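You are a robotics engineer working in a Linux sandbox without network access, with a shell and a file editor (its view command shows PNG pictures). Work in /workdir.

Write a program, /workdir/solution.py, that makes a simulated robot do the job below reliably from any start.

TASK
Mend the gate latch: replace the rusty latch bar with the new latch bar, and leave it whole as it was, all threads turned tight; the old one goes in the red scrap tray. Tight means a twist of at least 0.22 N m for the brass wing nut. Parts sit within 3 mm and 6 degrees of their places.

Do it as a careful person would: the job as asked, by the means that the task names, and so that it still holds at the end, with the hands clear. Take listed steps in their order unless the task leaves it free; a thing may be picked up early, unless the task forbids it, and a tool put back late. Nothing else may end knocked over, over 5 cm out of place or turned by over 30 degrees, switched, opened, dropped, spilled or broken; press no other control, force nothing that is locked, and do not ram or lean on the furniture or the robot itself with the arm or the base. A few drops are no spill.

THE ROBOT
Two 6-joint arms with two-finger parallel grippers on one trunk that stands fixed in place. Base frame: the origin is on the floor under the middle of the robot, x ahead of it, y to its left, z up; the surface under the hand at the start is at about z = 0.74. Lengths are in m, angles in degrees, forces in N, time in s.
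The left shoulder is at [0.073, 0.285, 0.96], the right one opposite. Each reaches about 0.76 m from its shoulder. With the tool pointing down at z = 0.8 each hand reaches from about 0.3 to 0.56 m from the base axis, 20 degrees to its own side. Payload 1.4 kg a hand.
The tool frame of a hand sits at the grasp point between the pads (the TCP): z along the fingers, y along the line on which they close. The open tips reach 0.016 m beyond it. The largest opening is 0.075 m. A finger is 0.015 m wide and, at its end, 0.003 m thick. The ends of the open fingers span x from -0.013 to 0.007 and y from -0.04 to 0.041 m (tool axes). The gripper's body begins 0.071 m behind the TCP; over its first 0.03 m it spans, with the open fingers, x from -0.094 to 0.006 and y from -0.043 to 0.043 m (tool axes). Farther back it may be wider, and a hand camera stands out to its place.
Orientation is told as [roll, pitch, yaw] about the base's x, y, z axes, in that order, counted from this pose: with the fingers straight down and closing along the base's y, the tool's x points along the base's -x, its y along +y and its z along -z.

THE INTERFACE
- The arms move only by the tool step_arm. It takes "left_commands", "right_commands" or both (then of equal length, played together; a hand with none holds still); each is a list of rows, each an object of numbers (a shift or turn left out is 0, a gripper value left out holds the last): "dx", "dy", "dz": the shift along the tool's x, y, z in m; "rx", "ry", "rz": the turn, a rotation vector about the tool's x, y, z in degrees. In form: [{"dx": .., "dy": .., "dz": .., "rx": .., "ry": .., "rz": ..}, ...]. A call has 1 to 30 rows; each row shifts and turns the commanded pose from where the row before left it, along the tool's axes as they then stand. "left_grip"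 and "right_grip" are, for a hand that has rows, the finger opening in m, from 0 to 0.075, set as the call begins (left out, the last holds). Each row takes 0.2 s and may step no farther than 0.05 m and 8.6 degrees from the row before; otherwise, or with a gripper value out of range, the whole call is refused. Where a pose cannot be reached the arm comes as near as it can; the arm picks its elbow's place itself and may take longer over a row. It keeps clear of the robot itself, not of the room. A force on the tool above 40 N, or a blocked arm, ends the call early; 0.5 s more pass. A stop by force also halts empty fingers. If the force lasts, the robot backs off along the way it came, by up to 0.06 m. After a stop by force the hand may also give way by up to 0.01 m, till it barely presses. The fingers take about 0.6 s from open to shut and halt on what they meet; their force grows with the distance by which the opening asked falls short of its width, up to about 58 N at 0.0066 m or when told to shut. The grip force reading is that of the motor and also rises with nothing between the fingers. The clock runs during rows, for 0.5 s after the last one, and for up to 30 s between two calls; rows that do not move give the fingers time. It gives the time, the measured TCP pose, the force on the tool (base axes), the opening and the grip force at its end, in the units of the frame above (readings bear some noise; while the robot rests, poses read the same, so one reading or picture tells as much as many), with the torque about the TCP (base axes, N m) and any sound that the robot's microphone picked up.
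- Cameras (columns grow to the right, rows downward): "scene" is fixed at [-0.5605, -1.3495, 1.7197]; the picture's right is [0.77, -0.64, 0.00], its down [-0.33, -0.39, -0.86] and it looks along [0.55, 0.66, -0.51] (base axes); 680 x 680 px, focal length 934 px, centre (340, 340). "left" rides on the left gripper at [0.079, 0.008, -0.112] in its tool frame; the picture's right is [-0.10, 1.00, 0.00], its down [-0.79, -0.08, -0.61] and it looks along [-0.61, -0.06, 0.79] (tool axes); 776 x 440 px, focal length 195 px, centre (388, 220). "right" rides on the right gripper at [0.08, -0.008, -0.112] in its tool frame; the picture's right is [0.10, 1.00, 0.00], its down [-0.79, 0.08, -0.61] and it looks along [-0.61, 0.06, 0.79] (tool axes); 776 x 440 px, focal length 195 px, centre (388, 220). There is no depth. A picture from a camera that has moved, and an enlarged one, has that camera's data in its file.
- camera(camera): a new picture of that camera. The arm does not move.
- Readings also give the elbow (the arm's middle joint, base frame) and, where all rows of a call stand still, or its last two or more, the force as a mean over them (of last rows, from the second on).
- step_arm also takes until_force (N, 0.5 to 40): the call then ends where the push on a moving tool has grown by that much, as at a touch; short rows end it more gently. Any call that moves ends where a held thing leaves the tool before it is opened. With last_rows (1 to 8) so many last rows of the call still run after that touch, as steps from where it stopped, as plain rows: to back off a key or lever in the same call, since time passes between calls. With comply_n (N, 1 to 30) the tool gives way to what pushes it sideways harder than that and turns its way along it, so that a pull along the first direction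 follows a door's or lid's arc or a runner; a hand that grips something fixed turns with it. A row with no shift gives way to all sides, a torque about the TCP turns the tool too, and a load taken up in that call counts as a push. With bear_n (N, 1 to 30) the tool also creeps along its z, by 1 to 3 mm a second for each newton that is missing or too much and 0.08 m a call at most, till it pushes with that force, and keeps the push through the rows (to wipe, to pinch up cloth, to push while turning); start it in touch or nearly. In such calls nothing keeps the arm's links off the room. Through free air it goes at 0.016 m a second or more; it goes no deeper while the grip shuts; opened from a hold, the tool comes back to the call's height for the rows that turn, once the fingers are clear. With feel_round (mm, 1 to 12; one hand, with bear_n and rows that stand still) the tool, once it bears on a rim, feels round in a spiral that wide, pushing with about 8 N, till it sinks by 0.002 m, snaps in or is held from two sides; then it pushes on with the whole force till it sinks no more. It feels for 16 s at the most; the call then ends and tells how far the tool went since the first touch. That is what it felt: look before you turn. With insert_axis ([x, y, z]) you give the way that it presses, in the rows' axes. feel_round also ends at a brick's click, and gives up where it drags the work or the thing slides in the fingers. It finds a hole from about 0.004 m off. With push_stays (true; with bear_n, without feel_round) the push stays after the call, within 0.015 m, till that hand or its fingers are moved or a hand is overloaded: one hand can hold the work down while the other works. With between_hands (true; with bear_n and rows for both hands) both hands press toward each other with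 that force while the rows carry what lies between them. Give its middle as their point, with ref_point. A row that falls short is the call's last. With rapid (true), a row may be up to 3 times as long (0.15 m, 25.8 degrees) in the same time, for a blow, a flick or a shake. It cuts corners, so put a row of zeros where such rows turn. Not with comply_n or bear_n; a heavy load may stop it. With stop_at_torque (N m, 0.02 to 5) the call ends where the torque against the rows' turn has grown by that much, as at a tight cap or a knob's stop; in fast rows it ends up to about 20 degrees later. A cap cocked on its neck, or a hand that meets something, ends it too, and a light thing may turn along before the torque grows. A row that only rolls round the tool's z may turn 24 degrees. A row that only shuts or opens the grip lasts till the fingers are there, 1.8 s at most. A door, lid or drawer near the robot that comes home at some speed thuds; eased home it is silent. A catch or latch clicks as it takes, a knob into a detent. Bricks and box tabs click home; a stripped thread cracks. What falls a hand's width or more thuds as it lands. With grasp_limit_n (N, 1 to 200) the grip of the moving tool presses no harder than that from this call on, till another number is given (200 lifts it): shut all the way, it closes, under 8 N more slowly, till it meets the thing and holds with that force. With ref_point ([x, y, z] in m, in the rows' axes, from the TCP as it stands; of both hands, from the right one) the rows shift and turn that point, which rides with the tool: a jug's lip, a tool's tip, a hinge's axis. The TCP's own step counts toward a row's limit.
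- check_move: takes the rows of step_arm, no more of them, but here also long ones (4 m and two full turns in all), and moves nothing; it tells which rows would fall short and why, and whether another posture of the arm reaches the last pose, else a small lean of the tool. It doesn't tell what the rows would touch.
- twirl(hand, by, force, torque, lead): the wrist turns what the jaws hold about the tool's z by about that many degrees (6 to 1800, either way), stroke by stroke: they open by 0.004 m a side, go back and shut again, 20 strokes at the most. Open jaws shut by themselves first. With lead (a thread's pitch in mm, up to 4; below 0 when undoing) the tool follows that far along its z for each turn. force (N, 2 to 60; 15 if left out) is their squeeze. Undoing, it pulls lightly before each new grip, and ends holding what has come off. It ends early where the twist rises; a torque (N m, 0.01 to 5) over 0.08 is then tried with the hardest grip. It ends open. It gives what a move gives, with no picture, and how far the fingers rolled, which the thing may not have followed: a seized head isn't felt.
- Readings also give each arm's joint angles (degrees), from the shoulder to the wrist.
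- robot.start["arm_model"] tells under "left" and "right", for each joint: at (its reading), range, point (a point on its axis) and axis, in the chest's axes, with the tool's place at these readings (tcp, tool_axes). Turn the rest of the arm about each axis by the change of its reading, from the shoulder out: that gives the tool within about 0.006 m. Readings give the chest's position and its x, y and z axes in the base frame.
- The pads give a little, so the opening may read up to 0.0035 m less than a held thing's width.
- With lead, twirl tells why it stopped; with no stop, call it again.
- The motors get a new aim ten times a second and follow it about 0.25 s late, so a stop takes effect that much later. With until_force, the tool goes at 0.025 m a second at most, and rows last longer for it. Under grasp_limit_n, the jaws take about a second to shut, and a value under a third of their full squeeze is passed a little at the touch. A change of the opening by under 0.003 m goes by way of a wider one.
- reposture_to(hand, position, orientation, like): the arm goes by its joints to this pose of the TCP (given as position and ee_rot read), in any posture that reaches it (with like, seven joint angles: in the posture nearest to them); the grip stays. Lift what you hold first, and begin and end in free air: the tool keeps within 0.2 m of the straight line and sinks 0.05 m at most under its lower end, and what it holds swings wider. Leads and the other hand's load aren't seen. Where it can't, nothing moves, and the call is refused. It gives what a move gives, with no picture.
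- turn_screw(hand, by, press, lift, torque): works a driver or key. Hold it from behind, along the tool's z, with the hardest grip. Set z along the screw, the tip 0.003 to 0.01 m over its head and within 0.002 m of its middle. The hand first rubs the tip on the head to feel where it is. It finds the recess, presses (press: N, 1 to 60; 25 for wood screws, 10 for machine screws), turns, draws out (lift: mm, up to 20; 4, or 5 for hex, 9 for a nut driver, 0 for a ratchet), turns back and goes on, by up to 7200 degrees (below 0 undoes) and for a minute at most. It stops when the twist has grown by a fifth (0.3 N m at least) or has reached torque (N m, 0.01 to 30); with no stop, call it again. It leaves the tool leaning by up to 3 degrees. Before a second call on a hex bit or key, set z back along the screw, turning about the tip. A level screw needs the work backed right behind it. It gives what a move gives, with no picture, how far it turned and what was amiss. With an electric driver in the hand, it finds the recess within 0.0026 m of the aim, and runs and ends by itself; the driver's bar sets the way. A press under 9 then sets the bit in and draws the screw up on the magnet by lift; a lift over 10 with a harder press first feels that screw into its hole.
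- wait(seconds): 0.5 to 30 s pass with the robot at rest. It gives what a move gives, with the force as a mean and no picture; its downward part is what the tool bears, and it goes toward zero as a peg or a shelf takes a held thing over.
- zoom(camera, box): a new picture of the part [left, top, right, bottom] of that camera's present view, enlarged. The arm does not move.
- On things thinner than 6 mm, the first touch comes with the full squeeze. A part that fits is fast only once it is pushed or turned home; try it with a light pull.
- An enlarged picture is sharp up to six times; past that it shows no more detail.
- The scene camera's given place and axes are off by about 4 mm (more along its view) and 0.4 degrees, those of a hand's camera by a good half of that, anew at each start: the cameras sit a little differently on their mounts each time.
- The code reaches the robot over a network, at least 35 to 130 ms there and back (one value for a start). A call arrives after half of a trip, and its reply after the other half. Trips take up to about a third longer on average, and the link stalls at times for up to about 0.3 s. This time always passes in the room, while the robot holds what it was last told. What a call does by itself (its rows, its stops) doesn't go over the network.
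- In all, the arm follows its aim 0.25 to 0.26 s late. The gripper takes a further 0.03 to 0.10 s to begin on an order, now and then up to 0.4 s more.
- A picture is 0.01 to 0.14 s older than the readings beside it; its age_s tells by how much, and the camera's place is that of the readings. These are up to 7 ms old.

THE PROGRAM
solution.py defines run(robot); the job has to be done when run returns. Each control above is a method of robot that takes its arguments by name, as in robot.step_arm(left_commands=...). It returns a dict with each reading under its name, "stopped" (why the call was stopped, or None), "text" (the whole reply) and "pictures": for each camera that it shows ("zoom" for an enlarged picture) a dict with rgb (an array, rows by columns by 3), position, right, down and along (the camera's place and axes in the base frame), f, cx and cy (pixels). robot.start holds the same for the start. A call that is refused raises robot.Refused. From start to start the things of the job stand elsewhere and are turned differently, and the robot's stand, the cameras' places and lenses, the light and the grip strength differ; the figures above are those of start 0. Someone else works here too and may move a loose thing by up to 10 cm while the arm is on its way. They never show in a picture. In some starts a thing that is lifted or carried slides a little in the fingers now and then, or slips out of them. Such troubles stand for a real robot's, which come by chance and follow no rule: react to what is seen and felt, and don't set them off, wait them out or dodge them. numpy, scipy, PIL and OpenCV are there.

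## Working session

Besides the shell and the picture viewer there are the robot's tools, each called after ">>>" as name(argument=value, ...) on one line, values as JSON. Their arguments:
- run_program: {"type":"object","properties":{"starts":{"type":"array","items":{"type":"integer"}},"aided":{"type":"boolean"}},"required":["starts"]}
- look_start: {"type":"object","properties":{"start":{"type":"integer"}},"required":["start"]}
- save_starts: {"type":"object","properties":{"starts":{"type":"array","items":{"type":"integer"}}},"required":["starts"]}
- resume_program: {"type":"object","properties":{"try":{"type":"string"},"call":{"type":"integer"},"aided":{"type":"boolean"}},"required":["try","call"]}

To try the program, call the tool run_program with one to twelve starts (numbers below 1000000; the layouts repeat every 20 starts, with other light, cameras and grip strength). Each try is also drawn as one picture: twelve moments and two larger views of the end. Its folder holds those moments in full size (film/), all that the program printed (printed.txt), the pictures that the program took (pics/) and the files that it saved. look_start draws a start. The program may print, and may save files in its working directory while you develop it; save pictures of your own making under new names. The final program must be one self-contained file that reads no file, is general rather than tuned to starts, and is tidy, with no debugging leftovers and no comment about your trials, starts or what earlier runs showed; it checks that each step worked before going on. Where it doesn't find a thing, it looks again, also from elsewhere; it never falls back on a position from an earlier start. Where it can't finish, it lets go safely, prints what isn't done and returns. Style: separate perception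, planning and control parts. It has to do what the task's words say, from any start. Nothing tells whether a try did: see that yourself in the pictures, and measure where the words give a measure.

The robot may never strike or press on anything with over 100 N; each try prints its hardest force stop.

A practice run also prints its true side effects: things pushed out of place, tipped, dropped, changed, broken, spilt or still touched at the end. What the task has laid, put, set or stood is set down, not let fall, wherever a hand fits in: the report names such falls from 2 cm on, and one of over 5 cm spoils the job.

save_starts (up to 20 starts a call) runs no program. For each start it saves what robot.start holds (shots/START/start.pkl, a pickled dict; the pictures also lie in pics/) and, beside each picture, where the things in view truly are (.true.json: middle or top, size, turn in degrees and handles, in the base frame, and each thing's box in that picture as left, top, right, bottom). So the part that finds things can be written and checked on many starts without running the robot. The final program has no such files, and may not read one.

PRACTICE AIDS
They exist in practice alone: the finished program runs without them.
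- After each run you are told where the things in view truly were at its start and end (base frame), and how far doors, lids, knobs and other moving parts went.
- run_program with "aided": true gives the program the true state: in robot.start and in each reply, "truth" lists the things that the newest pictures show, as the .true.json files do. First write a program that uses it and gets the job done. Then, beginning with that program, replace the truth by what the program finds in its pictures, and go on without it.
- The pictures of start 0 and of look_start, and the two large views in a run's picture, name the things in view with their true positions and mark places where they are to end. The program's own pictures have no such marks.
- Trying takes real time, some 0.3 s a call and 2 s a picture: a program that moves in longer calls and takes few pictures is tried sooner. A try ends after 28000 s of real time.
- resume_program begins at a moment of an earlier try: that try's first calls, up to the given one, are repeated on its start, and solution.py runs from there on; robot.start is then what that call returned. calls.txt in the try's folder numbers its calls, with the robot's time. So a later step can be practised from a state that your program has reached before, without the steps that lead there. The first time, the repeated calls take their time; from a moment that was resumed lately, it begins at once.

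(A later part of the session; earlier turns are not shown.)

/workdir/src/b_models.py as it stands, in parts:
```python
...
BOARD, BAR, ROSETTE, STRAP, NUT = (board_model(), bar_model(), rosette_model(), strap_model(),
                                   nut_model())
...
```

>>> run_program(starts=[6,17,13,7], aided=true)

```text
start 6: the program ran to its end; ended at 698 s after 543 calls; force stops 0; side effects: latch nut is still touched; picture: runs/008_start6/film.png
truly, at the start (base frame, m): latch board middle [0.35, -0.102, 0.772], turned -88.0 degrees; new latch bar middle [0.411, -0.385, 0.758], turned -138.0 degrees; iron rosette middle [0.344, 0.023, 0.789], turned -88.0 degrees; guide strap middle [0.352, -0.157, 0.79], turned 2.0 degrees; brass wing nut middle [0.344, 0.023, 0.803], turned -88.0 degrees; brass wing nut middle [0.318, -0.158, 0.805], turned -88.0 degrees; brass wing nut middle [0.386, -0.155, 0.805], turned -88.0 degrees; rusty latch bar middle [0.349, -0.092, 0.795], turned -88.0 degrees; red scrap tray top [0.44, 0.165, 0.744], turned -90.0 degrees; red scrap tray middle [0.44, 0.165, 0.755], turned -90.0 degrees; gate latch leaflet middle [0.608, -0.131, 0.888], turned -85.0 degrees; beeswax candle middle [0.335, 0.414, 0.783], turned -90.0 degrees; beeswax candle middle [0.335, 0.462, 0.783], turned -90.0 degrees; brass spacer middle [0.205, 0.45, 0.757], turned -90.0 degrees; beeswax candle middle [0.335, 0.51, 0.783], turned -90.0 degrees
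truly, at the end (base frame, m): latch board middle [0.339, -0.1, 0.792], turned -100.0 degrees; new latch bar middle [0.411, -0.385, 0.758], turned -138.0 degrees; iron rosette middle [0.366, 0.022, 0.808], turned -100.0 degrees; guide strap middle [0.336, -0.155, 0.81], turned -10.0 degrees; brass wing nut middle [0.37, 0.021, 0.822], turned -99.0 degrees; brass wing nut middle [0.309, -0.151, 0.835], turned -57.0 degrees; brass wing nut middle [0.373, -0.161, 0.812], turned -101.0 degrees; rusty latch bar middle [0.349, -0.091, 0.814], turned -100.0 degrees; red scrap tray top [0.44, 0.165, 0.744], turned -90.0 degrees; beeswax candle middle [0.335, 0.414, 0.783], turned -90.0 degrees; beeswax candle middle [0.335, 0.462, 0.783], turned -90.0 degrees; brass spacer middle [0.205, 0.45, 0.757], turned -90.0 degrees; beeswax candle middle [0.335, 0.51, 0.783], turned -90.0 degrees; gate latch leaflet middle [0.608, -0.131, 0.888], turned -85.0 degrees; red scrap tray middle [0.44, 0.165, 0.755], turned -90.0 degrees; iron ball middle [0.205, 0.535, 0.76], turned -90.0 degrees
  1.5 -1.6] [0.   0.02 0.1 ] 0.0 36.7 lag [-0.26 -1.36  1.18  1.69  0.11  0.16]
[528] 679.8 tighten -78 [ -3.76  12.53  -2.83   1.38   1.91 -78.31] [ 2.7  0.8 -0.8] [0.03 0.02 0.06] 0.0 36.6 lag [-0.03 -1.36  1.16  1.99  0.06  0.18]
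[529] 680.6 tighten -82 [ -4.9   13.91  -2.68   1.49   2.09 -82.35] [4.7 0.2 0.1] [-0.04  0.02  0.04] 0.0 36.8 lag [ 0.07 -1.52  1.38  2.11 -0.11 -0.05]
[532] look 0.90 168 z=24.2 [-5.06  3.74  0.44  0.88  0.01  2.49]
   nut 0.57 [  0.3   -0.9   -0.94   0.52   0.07 -92.96] in hand [42.46  7.68  2.88  1.44 -7.48 -9.65]
[542] 696.3 shut [ 1.   -5.37 -1.86 -1.17  1.09 87.72] [-0.9  0.6  0. ] [-0.08 -0.38  0.23] 0.0211 51.7 lag [ 0.03 -0.97  0.68 -1.11  0.49  0.31]

start 17: the program ran to its end; ended at 342 s after 311 calls; force stops 0; side effects: none; picture: runs/008_start17/film.png
truly, at the start (base frame, m): latch board middle [0.408, -0.137, 0.772], turned -82.0 degrees; new latch bar middle [0.404, -0.405, 0.758], turned 23.0 degrees; iron rosette middle [0.39, -0.013, 0.789], turned -82.0 degrees; guide strap middle [0.415, -0.192, 0.79], turned 8.0 degrees; brass wing nut middle [0.39, -0.013, 0.803], turned -82.0 degrees; brass wing nut middle [0.382, -0.196, 0.805], turned -82.0 degrees; brass wing nut middle [0.449, -0.187, 0.805], turned -82.0 degrees; rusty latch bar middle [0.406, -0.127, 0.795], turned -82.0 degrees; red scrap tray top [0.44, 0.115, 0.744], turned -90.0 degrees; red scrap tray middle [0.44, 0.115, 0.755], turned -90.0 degrees; gate latch leaflet middle [0.625, -0.198, 0.888], turned -89.0 degrees; beeswax candle middle [0.335, 0.364, 0.783], turned -90.0 degrees; beeswax candle middle [0.335, 0.412, 0.783], turned -90.0 degrees; brass spacer middle [0.205, 0.4, 0.757], turned -90.0 degrees; beeswax candle middle [0.335, 0.46, 0.783], turned -90.0 degrees
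truly, at the end (base frame, m): latch board middle [0.408, -0.137, 0.772], turned -82.0 degrees; new latch bar middle [0.404, -0.405, 0.758], turned 23.0 degrees; iron rosette middle [0.39, -0.013, 0.789], turned -82.0 degrees; guide strap middle [0.415, -0.192, 0.79], turned 8.0 degrees; brass wing nut middle [0.39, -0.013, 0.803], turned -82.0 degrees; brass wing nut middle [0.382, -0.196, 0.805], turned -16.0 degrees; brass wing nut middle [0.449, -0.187, 0.805], turned -82.0 degrees; rusty latch bar middle [0.406, -0.127, 0.795], turned -82.0 degrees; red scrap tray top [0.44, 0.115, 0.744], turned -90.0 degrees; beeswax candle middle [0.335, 0.364, 0.783], turned -90.0 degrees; beeswax candle middle [0.335, 0.412, 0.783], turned -90.0 degrees; brass spacer middle [0.205, 0.4, 0.757], turned -90.0 degrees; gate latch leaflet middle [0.625, -0.198, 0.888], turned -89.0 degrees; beeswax candle middle [0.335, 0.46, 0.783], turned -90.0 degrees; brass candle cup middle [0.128, 0.4, 0.757], turned -90.0 degrees; beeswax candle middle [0.335, 0.508, 0.783], turned -90.0 degrees
2.4 -2.7  0.6] [0.05 0.04 0.48] 0.0346 53.5 lag [-0.72  0.53 -0.34 -0.26 -0.43  2.82]
[306] 337.9 tighten 60 [ 0.16  0.08  0.17 -0.66 -0.34 63.8 ] [-3.1 -2.6 -0.4] [0.07 0.08 0.56] 0.0346 54.4 lag [-0.75  0.54 -0.35 -0.31 -0.38  3.38]
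[307] look 0.96 140 z=1.7 [-0.08  0.12 -0.61  0.01 -0.06  0.2 ]
   nut 0.98 [-0.28  0.28 -0.49  0.06  0.02 66.12] in hand [-0.08  0.38 -0.05  0.8  -0.05  2.11]
[308] 339.4 eased [-0.31  0.39 -0.16 -0.47 -0.36 64.08] [4.2 0.1 0.6] [-0.05  0.26 -0.07] 0.0346 54.2 lag [ 0.01 -0.97  1.03 -0.77 -0.35 -0.47]
[310] look 0.95 140 z=1.5 [ 0.47 -0.11 -0.26 -0.03 -0.07 -0.06]
   nut 0.95 [-0.26  0.26 -0.44 -0.07  0.24 66.29] in hand [-0.08  0.18  0.12  0.6   0.26  2.27]

start 13: the program ran to its end; ended at 393 s after 333 calls; force stops 0; side effects: none; picture: runs/008_start13/film.png
truly, at the start (base frame, m): latch board middle [0.43, -0.139, 0.772], turned -92.0 degrees; new latch bar middle [0.404, -0.409, 0.758], turned 0.0 degrees; iron rosette middle [0.435, -0.014, 0.789], turned -92.0 degrees; guide strap middle [0.428, -0.194, 0.79], turned -2.0 degrees; brass wing nut middle [0.435, -0.014, 0.803], turned -92.0 degrees; brass wing nut middle [0.394, -0.193, 0.805], turned -92.0 degrees; brass wing nut middle [0.462, -0.195, 0.805], turned -92.0 degrees; rusty latch bar middle [0.431, -0.129, 0.795], turned -92.0 degrees; red scrap tray top [0.44, 0.165, 0.744], turned -90.0 degrees; red scrap tray middle [0.44, 0.165, 0.755], turned -90.0 degrees; gate latch leaflet middle [0.619, -0.127, 0.888], turned -94.0 degrees; beeswax candle middle [0.335, 0.414, 0.783], turned -90.0 degrees; beeswax candle middle [0.335, 0.462, 0.783], turned -90.0 degrees; brass spacer middle [0.205, 0.45, 0.757], turned -90.0 degrees; brass candle cup middle [0.06, 0.415, 0.757], turned -90.0 degrees; brass candle cup middle [0.128, 0.45, 0.757], turned -90.0 degrees
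truly, at the end (base frame, m): latch board middle [0.43, -0.139, 0.772], turned -92.0 degrees; new latch bar middle [0.404, -0.409, 0.758], turned 0.0 degrees; iron rosette middle [0.435, -0.014, 0.789], turned -92.0 degrees; guide strap middle [0.428, -0.194, 0.79], turned -2.0 degrees; brass wing nut middle [0.435, -0.014, 0.803], turned -92.0 degrees; brass wing nut middle [0.394, -0.193, 0.805], turned -80.0 degrees; brass wing nut middle [0.462, -0.195, 0.805], turned -92.0 degrees; rusty latch bar middle [0.43, -0.129, 0.795], turned -92.0 degrees; red scrap tray top [0.44, 0.165, 0.744], turned -90.0 degrees; beeswax candle middle [0.335, 0.414, 0.783], turned -90.0 degrees; gate latch leaflet middle [0.619, -0.127, 0.888], turned -94.0 degrees; beeswax candle middle [0.335, 0.462, 0.783], turned -90.0 degrees; brass spacer middle [0.205, 0.45, 0.757], turned -90.0 degrees; beeswax candle middle [0.335, 0.51, 0.783], turned -90.0 degrees; brass candle cup middle [0.128, 0.45, 0.757], turned -90.0 degrees; red scrap tray middle [0.44, 0.165, 0.755], turned -90.0 degrees
 1.2 0.6] [0.02 0.04 0.86] 0.0346 57.8 lag [-0.56 -0.8   1.04 -0.68  0.59  5.6 ]
[328] 388.9 tighten 4 [ 0.34 -0.26 -0.5  -0.05  0.28  9.06] [-0.6  0.4 -0.2] [-0.05  0.01  0.91] 0.0346 57.3 lag [-0.65 -0.59  0.64 -0.41  0.43  5.41]
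[329] look 0.96 234 z=3.2 [-0.53  0.26 -0.25  0.05  0.02  0.48]
   nut 0.94 [-0.16 -0.    0.24 -0.02  0.49 12.76] in hand [ 0.03 -0.01  0.99 -0.01  0.2   3.23]
[330] 390.5 eased [-0.24 -0.13 -0.76 -0.09  0.28  9.57] [-2.7 -1.3 -0.6] [-0.02  0.   -0.05] 0.0346 57.4 lag [ 0.4   0.17 -0.54  0.44  0.46 -0.14]
[332] look 0.97 237 z=2.4 [ 0.09  0.13  0.15 -0.01  0.01 -0.22]
   nut 0.94 [-0.    0.03  0.22  0.26 -0.29 11.67] in hand [-0.07 -0.45  1.08  0.21 -0.61  2.13]

start 7: the program ran to its end; ended at 208 s after 173 calls; force stops 0; side effects: none; picture: runs/008_start7/film.png
truly, at the start (base frame, m): latch board middle [0.393, -0.145, 0.772], turned -110.0 degrees; new latch bar middle [0.407, -0.476, 0.758], turned -20.0 degrees; iron rosette middle [0.437, -0.028, 0.789], turned -110.0 degrees; guide strap middle [0.374, -0.197, 0.79], turned -20.0 degrees; brass wing nut middle [0.437, -0.028, 0.803], turned -110.0 degrees; brass wing nut middle [0.342, -0.185, 0.805], turned -110.0 degrees; brass wing nut middle [0.406, -0.209, 0.805], turned -110.0 degrees; rusty latch bar middle [0.397, -0.136, 0.795], turned -110.0 degrees; red scrap tray top [0.44, 0.115, 0.744], turned -90.0 degrees; red scrap tray middle [0.44, 0.115, 0.755], turned -90.0 degrees; gate latch leaflet middle [0.609, -0.183, 0.888], turned -89.0 degrees; beeswax candle middle [0.335, 0.364, 0.783], turned -90.0 degrees; beeswax candle middle [0.335, 0.412, 0.783], turned -90.0 degrees; brass spacer middle [0.205, 0.4, 0.757], turned -90.0 degrees; beeswax candle middle [0.335, 0.46, 0.783], turned -90.0 degrees; brass candle cup middle [0.128, 0.4, 0.757], turned -90.0 degrees
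truly, at the end (base frame, m): latch board middle [0.394, -0.146, 0.772], turned -110.0 degrees; new latch bar middle [0.407, -0.476, 0.758], turned -20.0 degrees; iron rosette middle [0.437, -0.028, 0.789], turned -110.0 degrees; guide strap middle [0.374, -0.197, 0.79], turned -20.0 degrees; brass wing nut middle [0.437, -0.028, 0.803], turned -110.0 degrees; brass wing nut middle [0.343, -0.185, 0.811], turned 95.0 degrees; brass wing nut middle [0.406, -0.209, 0.805], turned -110.0 degrees; rusty latch bar middle [0.397, -0.136, 0.795], turned -110.0 degrees; red scrap tray top [0.44, 0.115, 0.744], turned -90.0 degrees; beeswax candle middle [0.335, 0.364, 0.783], turned -90.0 degrees; beeswax candle middle [0.335, 0.412, 0.783], turned -90.0 degrees; brass spacer middle [0.205, 0.4, 0.757], turned -90.0 degrees; beeswax candle middle [0.335, 0.46, 0.783], turned -90.0 degrees; gate latch leaflet middle [0.609, -0.183, 0.888], turned -89.0 degrees; brass candle cup middle [0.128, 0.4, 0.757], turned -90.0 degrees; beeswax candle middle [0.335, 0.508, 0.783], turned -90.0 degrees
95,y-180,h,h); y-=180; a.settle(G(h,y),.001); st('back')
                                  ~~~~~~~~^^^^^^^^^^^^^
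  File "solution.py", line 679, in settle
    self._send([self.joints + error + urge + self.sag])
    ~~~~~~~~~~^^^^^^^^^^^^^^^^^^^^^^^^^^^^^^^^^^^^^^^^^
  File "solution.py", line 619, in _send
    reply = self.robot.step_arm(**options)
  File "solution.py", line 700, in call
    o = getattr(s.r, name)(**kw); s.n += 1; s.last = o
           ~~~~~~~~~~~~^^
Refused: row 1 steps farther than a row can; nothing moved
```

```bash
cd /workdir
f(){ grep -v '^ *$' runs/008_start$1/printed.txt | grep -v look | sed 's/  */ /g'; }; f 17 | sed 's/lag.*//' | cut -c1-150 | grep -v -E 'back|shut' | head -62; echo; f 17 | tail -11
```

```text
variant B
mount [-0.98 -1.04 0.88 0.1 0.04 -0.06] 0.9757778052992524
settled True 6 0.2326822113567666
settled True 4 0.3336765872144899
settled True 5 0.29119197762229065
[26] 29.3 down [ 0.35 -1. 0.7 -0.13 -0.01 -0.12] [-0.6 0.2 2.8] [ 0.03 0.06 -0.01] 0.046 0.1 
[28] 31.7 loosen 2 [-0.47 -1.39 0.8 -0.08 0.05 1.17] [-1.2 -1.9 1.2] [ 0.08 0.07 -0.06] 0.0348 53.9 
[29] 32.4 loosen 4 [-0.23 -1.24 0.84 -0.04 0.04 3.07] [-0.7 -0.7 0.7] [-0.09 0.07 -0.12] 0.0348 53.5 
[30] 33.3 loosen 6 [-0.03 -1.07 0.89 -0.01 0.09 5.17] [ 0.7 0.6 -0.4] [-0.21 -0.06 -0.11] 0.0348 53.8 
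[31] 34.1 loosen 8 [-0.12 -1.11 0.75 -0.08 0.07 7.47] [-3.6 -0.6 1.7] [-0.01 -0.07 -0.1 ] 0.0348 53.9 
[32] 34.9 loosen 10 [-0.1 -1.15 0.98 -0.05 0.06 9.37] [-1.7 -0.4 0.3] [-0.08 0. -0.14] 0.0348 53.8 
[33] 35.6 loosen 12 [-0.16 -1.08 1.02 -0.02 0.05 11.47] [ 0.1 -0.4 0.6] [-0.05 -0.01 -0.07] 0.0348 53.8 
[34] 36.4 loosen 14 [-0.07 -1.03 0.97 -0.1 0.11 13.47] [-0.8 -1.6 1. ] [-0.02 -0.06 -0.08] 0.0348 54.0 
[35] 37.2 loosen 16 [-0.01 -0.88 0.92 -0.07 0.1 15.47] [1. 0.1 2.5] [ 0. -0.06 -0.06] 0.0348 54.3 
[36] 37.9 loosen 18 [ 0.02 -0.94 1.05 -0.04 0.1 17.57] [ 0.6 -0.5 1. ] [ 0. 0.02 -0.04] 0.0348 54.4 
[37] 38.7 loosen 20 [-0.09 -0.91 1.2 -0.09 0.01 19.67] [ 2.3 -0.2 0.8] [ 0.15 -0.01 -0.06] 0.0348 53.6 
[38] 40.1 turned [-0.04 0.13 1.26 -0.06 -0.1 94.58] [4.1 0.6 1. ] [-0.06 0.11 -0.11] 0.0348 54.1 
 nut 0.98 [ 0.06 0.04 0.84 0.21 0.03 94.96] in hand [ 1.11 1.24 1.16 0.33 -0.34 -0.22]
[43] 47.5 turned [-0.22 0.18 1.19 0.09 -0.07 94.59] [4. 2.6 0.1] [-0.08 0.13 -0.03] 0.0346 53.4 
[48] 55.5 turned [ 0.41 -0.16 2.47 -0.05 -0.07 94.39] [ 4.3 2.6 -0.2] [-0.1 0.13 -0.06] 0.0348 53.6 
[56] 66.2 turned [ 0.4 0.15 3.87 -0. -0. 94.69] [-0.7 -0.7 0.4] [-0.06 -0.05 -0.04] 0.0346 54.6 
[65] 78.0 turned [ 0.45 0.26 3.56 0.03 -0.14 94.49] [3.5 0.2 1.5] [ 0.03 0.09 -0.08] 0.0348 53.5 
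[70] 85.8 turned [ 0.56 0.21 4.04 -0.08 -0.26 94.38] [ 2.4 0.8 -0.6] [-0.01 -0.14 -0.05] 0.0348 54.1 
 nut 0.97 [ 0.15 0.07 4. 0.28 -0.14 93.97] in hand [ 0.19 -1.49 -0.06 0.48 -0.17 -0.91]
[75] 93.3 turned [-0.02 0.09 4.39 -0.02 0.01 94.8 ] [ 2. -0.5 0.4] [ 0.06 0. -0.05] 0.0346 53.5 
[76] 94.2 pulled [ 0.2 -1.22 5.07 -0.34 0.16 94.82] [ 1.2 -2. -8.7] [-0.06 -0.07 -0.02] 0.0346 53.9 
[77] 95.0 relaxed [-0.19 -0.35 4.1 -0.22 -0.04 94.9 ] [ 0. -1.5 2.1] [ 0.1 0.04 -0.04] 0.0346 54.6 
 nut 0.98 [ 0.26 0.05 4.84 0.17 0.06 95.67] in hand [ 0.11 -2.22 0.53 0.26 -0.15 0.44]
[84] 103.5 turned [ 0.22 0.41 6.31 -0.19 -0.25 94.52] [ 2.5 -1. 0.1] [ 0.07 0.1 -0.09] 0.0348 54.2 
[85] 104.5 pulled [ 0.72 -0.69 6.61 -0.43 -0.19 94.76] [-0.2 -0.9 -8. ] [-0.02 -0.08 -0.05] 0.0348 54.3 
[86] 105.2 relaxed [ 0.28 0.31 5.59 -0.2 -0.27 94.77] [ 2.1 -0.5 2.4] [ 0.07 -0.03 0.01] 0.0348 54.6 
 nut 0.97 [ 0.25 0.05 5.51 0.16 0.06 94.73] in hand [ 0.35 -0.98 0.18 0.54 -0.17 -0.3 ]
[91] 112.5 turned [ 0.77 0.28 6.77 0.04 -0.26 94.51] [5.1 1.4 0.2] [-0.08 0.25 -0.07] 0.0348 54.0 
[92] 113.5 pulled [ 1.45 -0.47 7.35 -0.35 -0.17 94.93] [ 2.5 -1.1 -8. ] [-0.02 0. -0.03] 0.0348 54.4 
[93] 114.2 relaxed [ 0.89 0.12 6.48 -0.17 -0.32 94.94] [-1.2 -2.5 1.8] [0.13 0.04 0. ] 0.0348 54.5 
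 nut 0.95 [ 0.31 0.06 6.12 0.15 -0.06 95.28] in hand [ 0.16 -0.28 -0.39 0.37 -0.05 0.16]
[103] 125.3 turned [ 0.66 0.22 7.76 -0.25 -0.24 94.81] [ 1.3 -1. 0.2] [ 0.12 -0.12 -0.02] 0.0348 53.8 
[104] 126.3 pulled [ 0.85 -0.83 8.25 -0.5 -0.04 94.86] [-2.2 -1.8 -5.5] [-0.01 -0.25 -0.02] 0.0348 53.6 
[105] 127.0 relaxed [ 0.36 0.27 7.57 -0.25 -0.24 94.91] [ 2. -1. 2.5] [ 0.09 0.01 -0.02] 0.0348 54.0 
 nut 0.97 [ 0.25 0.08 6.77 0.11 -0.01 95.13] in hand [ 0.65 0.43 0.76 0.5 -0.09 0.2 ]
[110] 134.0 turned [-0.26 0.12 8.08 -0.01 0.03 94.73] [ 3.7 0.9 -0.7] [-0.03 0.06 -0.07] 0.0346 54.0 
[111] 134.9 pulled [ 0.24 -0.99 8.57 -0.34 0.17 94.97] [ 0.4 0.1 -7.5] [ 0. -0.1 -0.07] 0.0346 53.8 
[112] 135.7 relaxed [-0.13 -0.02 7.5 -0.14 -0.11 95.03] [-0.2 -1.4 2.8] [ 0.1 0.11 -0.03] 0.0346 53.8 
 nut 0.96 [ 0.3 0.12 7.49 0.11 -0.04 95.6 ] in hand [ 1.43 -1.26 0.8 0.19 -0.44 0.42]
[117] 143.1 turned [ 0.84 0.17 7.65 -0.2 -0.14 94.35] [ 1.2 -1.1 0.5] [ 0.08 -0.07 -0.03] 0.0348 54.0 
[118] 144.0 pulled [ 1.13 -0.75 8.07 -0.51 -0.01 94.45] [-2.1 -1.1 -6.5] [ 0.04 -0.14 -0.04] 0.0348 53.9 
[119] 144.8 relaxed [ 0.63 -0.08 7.4 -0.29 -0.08 94.59] [ 0.4 -1.2 1.8] [ 0.09 -0.07 -0.11] 0.0348 54.8 
 nut 0.97 [ 0.24 0.08 8.04 0. 0.13 94.7 ] in hand [-1.2 0.48 0.42 0.33 0.14 -0.03]
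[124] 152.6 turned [-0.28 0.38 8.65 -0.1 -0.01 95.23] [-1.2 -0.7 0.1] [-0.06 -0.03 -0.04] 0.0346 54.1 
[125] 153.6 pulled [-0.85 0.45 15.89 0. -0.08 95.25] [-1. -1.7 -1.5] [ 0. -0.04 0.02] 0.0346 53.5 
[126] 154.5 lifted [-0.87 0.18 30.28 0.1 -0.15 95.26] [ 0. 0.4 -3.1] [-0.02 0. 0.02] 0.0346 54.1 
 nut 0.91 [-0.61 -0.27 29.55 -0.34 0.54 95.83] in hand [-0.17 -0.48 -0.48 0.17 0.64 0.51]
[136] 161.8 above [ 0.99 -0.31 12.65 -0.11 0.2 95.05] [ 1.6 -0.6 -1.9] [ 0.02 -0.02 0.01] 0.0346 53.8 
 nut 0.96 [ 1.36 -0.48 12.05 -0.51 0.74 95.55] in hand [-0.15 -0.53 -0.45 0.1 0.56 0.51]
[138] 162.7 lower 11 [-0.02 -0.74 8.45 0.19 0.41 95.04] [-1.9 -2.1 -1.1] [-0.03 -0.05 0.04] 0.0346 53.8 
[139] 163.5 lower 9 [ 0.24 -0.34 8.36 0.21 0.26 95.03] [-0.2 0.2 1.4] [ 0.01 0. -0.03] 0.0346 53.9 
[140] 164.2 lower 7 [ 0.24 -0.34 8.26 0.21 0.26 95.03] [-0.4 -0.5 3.2] [ 0.05 -0.02 -0.02] 0.0346 53.9 
[141] 165.0 lower 5 [ 0.21 -0.25 8.26 0.21 0.26 95.04] [-1.6 0.7 4.9] [ 0.03 0.03 -0.03] 0.0346 53.3 
[142] 165.8 lower 3 [ 0.21 -0.25 8.16 0.21 0.26 95.04] [-0.6 -0.4 5.7] [0.09 0.06 0.06] 0.0346 53.7 
[143] 166.6 lower 1 [ 0.21 -0.25 8.06 0.21 0.26 95.04] [-1.4 0.8 7.5] [ 0.04 0.02 -0.03] 0.0346 53.7 
[144] 167.3 lower -1 [ 0.24 -0.34 7.77 0.21 0.26 95.03] [-1.4 0.7 8.1] [0.02 0.05 0. ] 0.0346 53.8 
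 nut 0.97 [ 0.16 -0.01 8.02 -0.45 0.4 95.76] in hand [-0.16 -0.6 -0.55 -0.37 0.63 0.65]

[299] 332.5 tighten 88 [ 0.06 -0.04 0.13 -0.09 0.01 88.71] [-3. -1.2 -0.8] [ 0.02 -0.01 0.09] 0.0346 54.4 lag [-0.28 0.68 -0.44 0.07 0.07 0.77]
[300] 333.3 tighten 84 [ 0. -0.14 0.1 -0.4 -0.02 84.91] [-5.1 -2. 0.6] [ 0.15 -0.45 0.21] 0.0346 54.3 lag [-0.38 0.49 -0.21 -0.22 -0.07 0.87]
[301] 334.1 tighten 80 [ 0.13 -0.1 0.15 -0.4 -0.18 81.11] [-2.2 -2. 0.2] [0.01 0.08 0.19] 0.0346 54.0 lag [-0.44 0.55 -0.31 -0.12 -0.2 1.01]
[302] 334.8 tighten 76 [ 0.06 0.02 0.21 -0.41 -0.18 77.71] [-2. -1.5 0.3] [0.07 0.12 0.21] 0.0346 53.7 lag [-0.48 0.58 -0.34 -0.14 -0.2 1.56]
[303] 335.6 tighten 72 [ 0.18 0.12 0.25 -0.43 -0.16 74.21] [-1.5 0.7 -0.7] [-0.13 0.08 0.37] 0.0346 54.4 lag [-0.49 0.6 -0.37 -0.17 -0.18 2.05]
[304] 336.4 tighten 68 [ 0.04 0.27 0.2 -0.38 -0.23 71.01] [1.1 0.2 1.2] [0.02 0.25 0.43] 0.0346 54.1 lag [-0.59 0.68 -0.51 -0.05 -0.22 2.75]
[305] 337.1 tighten 64 [ 0.12 0.08 0.14 -0.64 -0.38 67.2 ] [-2.4 -2.7 0.6] [0.05 0.04 0.48] 0.0346 53.5 lag [-0.72 0.53 -0.34 -0.26 -0.43 2.82]
[306] 337.9 tighten 60 [ 0.16 0.08 0.17 -0.66 -0.34 63.8 ] [-3.1 -2.6 -0.4] [0.07 0.08 0.56] 0.0346 54.4 lag [-0.75 0.54 -0.35 -0.31 -0.38 3.38]
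 nut 0.98 [-0.28 0.28 -0.49 0.06 0.02 66.12] in hand [-0.08 0.38 -0.05 0.8 -0.05 2.11]
[308] 339.4 eased [-0.31 0.39 -0.16 -0.47 -0.36 64.08] [4.2 0.1 0.6] [-0.05 0.26 -0.07] 0.0346 54.2 lag [ 0.01 -0.97 1.03 -0.77 -0.35 -0.47]
 nut 0.95 [-0.26 0.26 -0.44 -0.07 0.24 66.29] in hand [-0.08 0.18 0.12 0.6 0.26 2.27]
```

```bash
cd /workdir && f(){ grep -v '^ *$' runs/008_start$1/printed.txt | sed 's/  */ /g'; }; f 7 | head -26;  f 7 | grep -v look | sed 's/lag.*//' | grep -A16 -m1 pulled; echo; f 6 | sed 's/lag.*//' | grep -A36 -m1 pulled
```

```text
variant D
mount [-4.78 -0.76 3.5 -0.17 0.04 0.01] 0.9588909788251372
[3] look 0.98 302 z=1.4 [ 4.47 2.11 1.18 -2.54 -2.62 1.52]
[5] look 0.93 178 z=1.8 [-0.93 -1.37 -1.24 -0.17 0.09 0.03]
[13] look 0.93 125 z=2.4 [-0.42 0.52 -1.04 -0.02 0.08 -0.04]
20 [ -1.49 0.01 -18.55 0.12 -0.07 0.13] [-0.1 -1.4 0.3] [ 0. 0.04 -0.03] [ 0.1 0.09 -0.28 -0.08 -0.04 -0.4 ]
18 [ 0.03 0.31 -17.27 0.12 -0.07 -0.08] [0.4 0.2 0.6] [0. 0.01 0.02] [-0.1 0.41 0.3 -0.16 -0.08 -0.35]
16 [ 1.04 0.12 -15.8 0.12 -0.07 -0.17] [ 0.9 -0.6 3.7] [ 0.04 0.02 -0.04] [-0.17 0.67 0.27 -0.21 -0.08 -0.31]
14 [ 1.04 0.19 -15.51 0.12 -0.07 -0.17] [-0.3 -1.6 6. ] [ 0.02 0.03 -0.03] [-0.1 0.97 0.38 -0.63 -0.08 -0.35]
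12 [ 1.35 0.51 -15.21 -0. -0.06 -0.36] [0.8 0.5 6.4] [ 0. 0.06 -0.05] [ 0.03 1.33 0.42 -0.97 0.02 -0.12]
10 [ 1.07 -0.23 -14.74 0.1 0.04 -0.26] [-1.5 0.8 7.8] [-0.05 -0.03 0.01] [-0.06 1.53 0.62 -1.5 -0.01 -0.13]
6 [ 1.06 -0.24 -14.45 0.1 0.04 -0.24] [-2.3 -0.2 10.3] [-0.01 -0.01 0. ] [-0.1 2.22 0.82 -2.4 -0.02 -0.16]
2 [ 1.14 -0.37 -14.05 0.1 0.04 -0.23] [-2.6 -0.6 13.9] [-0.01 0.03 -0.01] [-0.17 2.94 0.96 -3.26 -0.02 -0.14]
-2 [ 1.16 0.13 -13.72 0.08 0.34 -0.29] [-0.2 -0.6 18. ] [-0.07 0.03 -0.07] [ 0.01 3.39 1.46 -4.47 0.11 -0.09]
-6 [ 1.15 -0.06 -13.55 0.19 0.44 -0.24] [-1.9 -2.1 21.9] [-0.06 -0.06 -0.03] [-0.11 4.05 1.74 -5.55 0.08 -0.14]
-10 [ 0.99 -0.06 -12.77 0.19 0.44 -0.25] [-3.1 -1.3 25.9] [-0.09 -0.02 -0.02] [-0.12 4.68 1.89 -6.32 0.07 -0.09]
[25] look 0.94 121 z=7.6 [-0.49 -0.18 2.68 -0.07 0.12 0.07]
0.004 0 [ 0.51 -0.89 -15.96 -0.9 1.01 -0.18] [-0.8 1.4 23. ] [-0.28 0.17 -0.02] [-0.15 3.71 2.53 -7.23 1.35 0.01]
0.008 0 [ 0.5 -1.65 -15.6 -2.11 1.19 0.04] [ 0.8 1.4 25.3] [-0.26 0.14 -0.03] [-0.03 3.73 2.49 -6.81 2.45 -0.09]
0 0 [ 0.96 0.49 -15.85 -0.68 1.76 0.33] [-2. -2.8 26.8] [-0.22 0.04 -0.02] [ 0.95 4.48 1.87 -7.26 1.28 0.65]
0 0.004 [ 0.24 0.13 -15.71 -0.29 2.57 0.16] [-1.9 -0.6 24.9] [-0.2 0.09 -0.02] [ 0.19 4.15 2. -7.96 1.41 0.03]
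0 0.008 [ -0.4 -0.48 -15.74 -0.18 3.22 0.18] [-2.8 0.6 24. ] [-0.2 0.09 -0.01] [ 0.11 4.09 1.79 -8.35 1.72 -0.05]
[33] look 0.95 154 z=1.6 [-0.24 1.08 -1.02 0.02 -0.08 0.08]
settled False 8 0.4736541265802642
[43] look 0.95 169 z=2.6 [-0.8 -0.01 -0.55 -0.04 -0.16 0.1 ]
settled True 5 0.38232764588630025
[120] 145.6 pulled [-1.75 -0.76 5.11 1.4 0.66 96.39] [ 1.3 0. -8.1] [ 0.12 -0.01 -0.05] 0.0149 59.4 
[121] 146.5 relaxed [-2.44 -0.2 3.55 1.71 0.63 96.58] [ 0. -0.7 2.2] [0.22 0.16 0. ] 0.0149 59.3 
 nut 0.5 [ -0.21 -0.17 3.74 0.11 0.35 100.09] in hand [ 1.16 -1.31 0.64 -0.71 0.67 3.46]
[132] 157.8 back [ -1.18 -0.16 4.81 -0. 0.51 -78.76] [-1.5 -0.3 -0.7] [-0.03 -0.02 0. ] 0.0459 0.0 
[134] 162.2 turned [ 0.48 0.39 5.51 1.04 0.21 96.43] [ 4.5 0.7 -0.4] [ 0.07 0.23 -0.09] 0.0149 60.1 
[135] 163.2 pulled [ 1.4 -0.38 6.67 0.72 0.2 96.47] [ 0.9 -2. -9.1] [-0.05 0.04 -0.08] 0.0149 60.3 
[136] 164.1 relaxed [ 0.67 0.65 5.2 1.06 0.02 96.54] [-0.4 -1.7 2.6] [ 0.09 0.14 -0.03] 0.0149 60.3 
 nut 0.49 [-0.01 -0.11 4.66 -0.3 0.57 96.79] in hand [-0. 0.9 -0.6 -0.44 1.05 0.28]
[147] 176.0 back [ -0.08 -1.37 5.03 -0.19 0.44 -80.61] [-1.9 0.2 -0.6] [-0.03 0. -0.05] 0.0459 0.1 
[149] 180.3 turned [ 1.28 0.45 6.01 0.73 0.28 97.24] [ 2.8 0.2 -0.3] [ 0.07 0.06 -0.09] 0.0152 59.9 
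[150] 181.3 pulled [ 1.99 -0.38 6.97 0.49 0.32 97.25] [ 1.6 -0.9 -8. ] [ 0.06 -0.01 -0.03] 0.0152 59.9 
[151] 182.2 relaxed [ 0.89 -0.01 5.54 0.76 0.01 97.75] [ 0.6 -1. 2.9] [0.05 0.2 0.01] 0.0152 60.2 
 nut 0.45 [-0.07 -0.13 5.14 0.08 0.03 97.06] in hand [ 1.5 2.43 1.31 -0.3 0.35 -0.81]
[162] 193.7 back [ 0.96 -2.73 4.53 -0.36 0.13 -80.54] [-2.1 -0.3 0.7] [ 0.03 -0.06 0.02] 0.0462 0.0 
[164] 198.0 turned [ 0.73 0.54 5.46 0.86 0.41 97.33] [3.1 0.9 0.3] [ 0.16 -0.02 -0.07] 0.0149 60.0 
[165] 199.1 pulled [ 1.56 -0.19 6.43 0.54 0.4 97.34] [ 1.3 -0.7 -10. ] [-0.01 -0.08 -0.06] 0.0152 60.0 
[166] 199.9 relaxed [ 0.76 0.18 5.16 0.85 0.12 97.46] [ 4.3 -0.5 1.5] [ 0.07 0.23 -0.07] 0.0149 60.0 

[87] 144.5 pulled [ 1.23 -0.87 5.35 -0.26 0.32 94.8 ] [ 0.5 -1.2 -7.5] [ 0.02 -0.14 -0.04] 0.0347 52.4 
[88] 145.3 relaxed [ 0.33 0.05 4.07 0.07 0.33 94.92] [ 0.2 -0.5 4.2] [ 0.1 0.02 -0.03] 0.0347 52.0 
[90] look 0.95 177 z=0.9 [-0.11 -0.03 0.21 -0. 0.03 -0.03]
 nut 0.97 [ 0.09 0.01 4.51 0.23 0.04 94.71] in hand [ 0.76 0.66 0.96 -0.05 -0.38 -0.24]
[91] 152.5 back [ -0.28 -0.34 3.24 -0.29 -0.15 -85.2 ] [ 2.3 0.3 -0.5] [-0.02 0.02 0.01] 0.0456 0.0 
[93] 159.3 turned [ 0.03 0.19 4.84 0.08 0.36 94.83] [1. 1. 0.2] [ 0.1 -0.09 -0.04] 0.0344 52.3 
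[94] 160.3 pulled [ 0.9 -0.8 5.55 -0.23 0.38 94.85] [ 0.9 -1.7 -8.1] [-0.01 -0.19 -0.02] 0.0344 51.8 
[95] 161.1 relaxed [-0.23 0.27 4.39 0.03 0.43 94.97] [-0.8 -0.3 3.3] [ 0.04 -0.02 -0.03] 0.0344 51.9 
[97] look 0.95 179 z=0.5 [ 0.12 -0.06 -0.03 -0.02 -0.03 0. ]
 nut 0.97 [ 0.18 -0.02 5.19 0.19 -0.09 94.71] in hand [ 0.27 0.2 1.41 -0.23 -0.36 -0.38]
[105] 173.6 back [ -0.36 0.85 4.91 0.09 0.28 -85.22] [ 0.6 -0.7 0.3] [-0.03 0.02 -0.02] 0.0456 0.1 
[107] 181.0 turned [ 1.13 0.48 6.77 0.28 0.45 95.03] [3.2 1.8 1.9] [ 0.03 0.18 -0.08] 0.0347 51.9 
[108] 182.0 pulled [ 0.69 -1.53 7.31 -0.04 0.6 95.25] [ 0.1 -2.2 -7.6] [-0.02 -0.01 -0.06] 0.0347 51.6 
[109] 182.8 relaxed [ 0.67 -0.08 6.28 0.22 0.53 95.07] [-2. -1. 4.1] [0.05 0.08 0.03] 0.0347 51.8 
[111] look 0.96 181 z=1.8 [ 0.31 0.24 0.02 0.01 0.01 -0.13]
 nut 0.98 [ 0.18 0.05 5.93 0.2 0.02 95.26] in hand [ 0.04 0.85 -0.75 -0.35 -0.28 0.26]
[113] 191.0 back [ 0.88 0.01 6.15 -0.2 0.18 -84.76] [ 0.8 -0.3 -1.2] [ 0.03 0.04 -0.02] 0.0456 0.1 
[115] 197.8 turned [-0.62 0.57 7.7 0.31 0.29 94.87] [2.8 2.6 3. ] [ 0.05 0.11 -0.04] 0.0344 52.0 
[116] 198.8 pulled [ 0.05 -0.36 8.54 -0.02 0.43 95.11] [-1.1 -0.1 -7.7] [-0.02 -0.09 -0.04] 0.0344 51.9 
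[117] 199.6 relaxed [-0.4 0.42 7.28 0.24 0.37 95.21] [0.7 2.1 5. ] [0.03 0.04 0. ] 0.0344 51.6 
[119] look 0.96 182 z=1.4 [-0.2 -0.25 0.13 -0.03 0.02 0.02]
 nut 0.98 [ 0.31 0.07 6.66 0.03 0.23 95.45] in hand [-0.18 -0.53 0.23 -0.1 -0.08 -0.02]
[128] 213.0 back [ 1.45 1.3 6.39 -0.1 -0.01 -84.8 ] [-1.6 -1.4 0. ] [ 0.01 -0.03 0.02] 0.0456 0.0 
[130] 219.8 turned [ 0.22 0.71 7.97 0.05 0.38 94.82] [1. 2.3 1.9] [-0.05 -0.21 -0.05] 0.0344 52.0 
[131] 220.8 pulled [ 0.62 -0.47 8.88 -0.19 0.45 94.91] [-2.1 -1.1 -7.3] [ 0.02 -0.28 -0.07] 0.0344 51.9 
[132] 221.6 relaxed [ 0.12 0.52 7.79 0.15 0.33 94.93] [1.4 1.6 5.4] [ 0. 0.05 -0.04] 0.0344 51.9 
[134] look 0.95 182 z=2.1 [-0.53 -0.26 -0.09 -0.06 0.06 0.05]
 nut 0.98 [ 0.3 0.05 7.27 0.01 0.19 94.8 ] in hand [ 0.03 -1.01 -0.54 -0.32 -0.12 -0.15]
[143] 236.0 back [ 0.68 1.81 7.36 0.1 0.24 -85.27] [ 0.1 -0.3 -0.1] [-0.01 0.02 -0.01] 0.0456 0.0 
[145] 243.0 turned [ 0.55 0.78 9.22 0.46 0.73 94.87] [3.5 2.8 2. ] [-0.15 0.18 -0.05] 0.0347 52.4 
[146] 244.0 pulled [ 0.05 -1.02 9.95 0.06 0.8 95.32] [ 0.5 0.1 -7.4] [-0.06 -0.06 -0.04] 0.0347 52.2 
[147] 244.8 relaxed [-0.63 -0.06 8.77 0.33 0.73 95.31] [-0.5 0.6 5.9] [0.05 0.09 0.02] 0.0347 51.7 
[149] look 0.95 183 z=2.6 [ 0.64 0.23 -0.15 0.01 -0.07 -0.16]
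 nut 0.96 [ 0.2 0.04 7.8 -0.1 0.13 95.45] in hand [-0.01 -0.22 -1.22 -0.66 -0.07 0.34]
[158] 258.8 back [ 1.05 1.84 7.85 0.11 0.33 -84.78] [ 2. 0.8 -0.9] [-0.02 0.02 -0.03] 0.0456 0.2 
[160] 265.6 turned [ 0.47 0.88 9.27 0.28 0.18 95.18] [2.7 2.3 0.6] [-0.01 -0.01 0. ] 0.0344 51.8 
[161] 266.6 pulled [ 0.85 0.62 15.18 -0.27 0.25 95.33] [ 0.4 0.4 -1.7] [ 0.02 0.02 -0.04] 0.0344 51.9 
```

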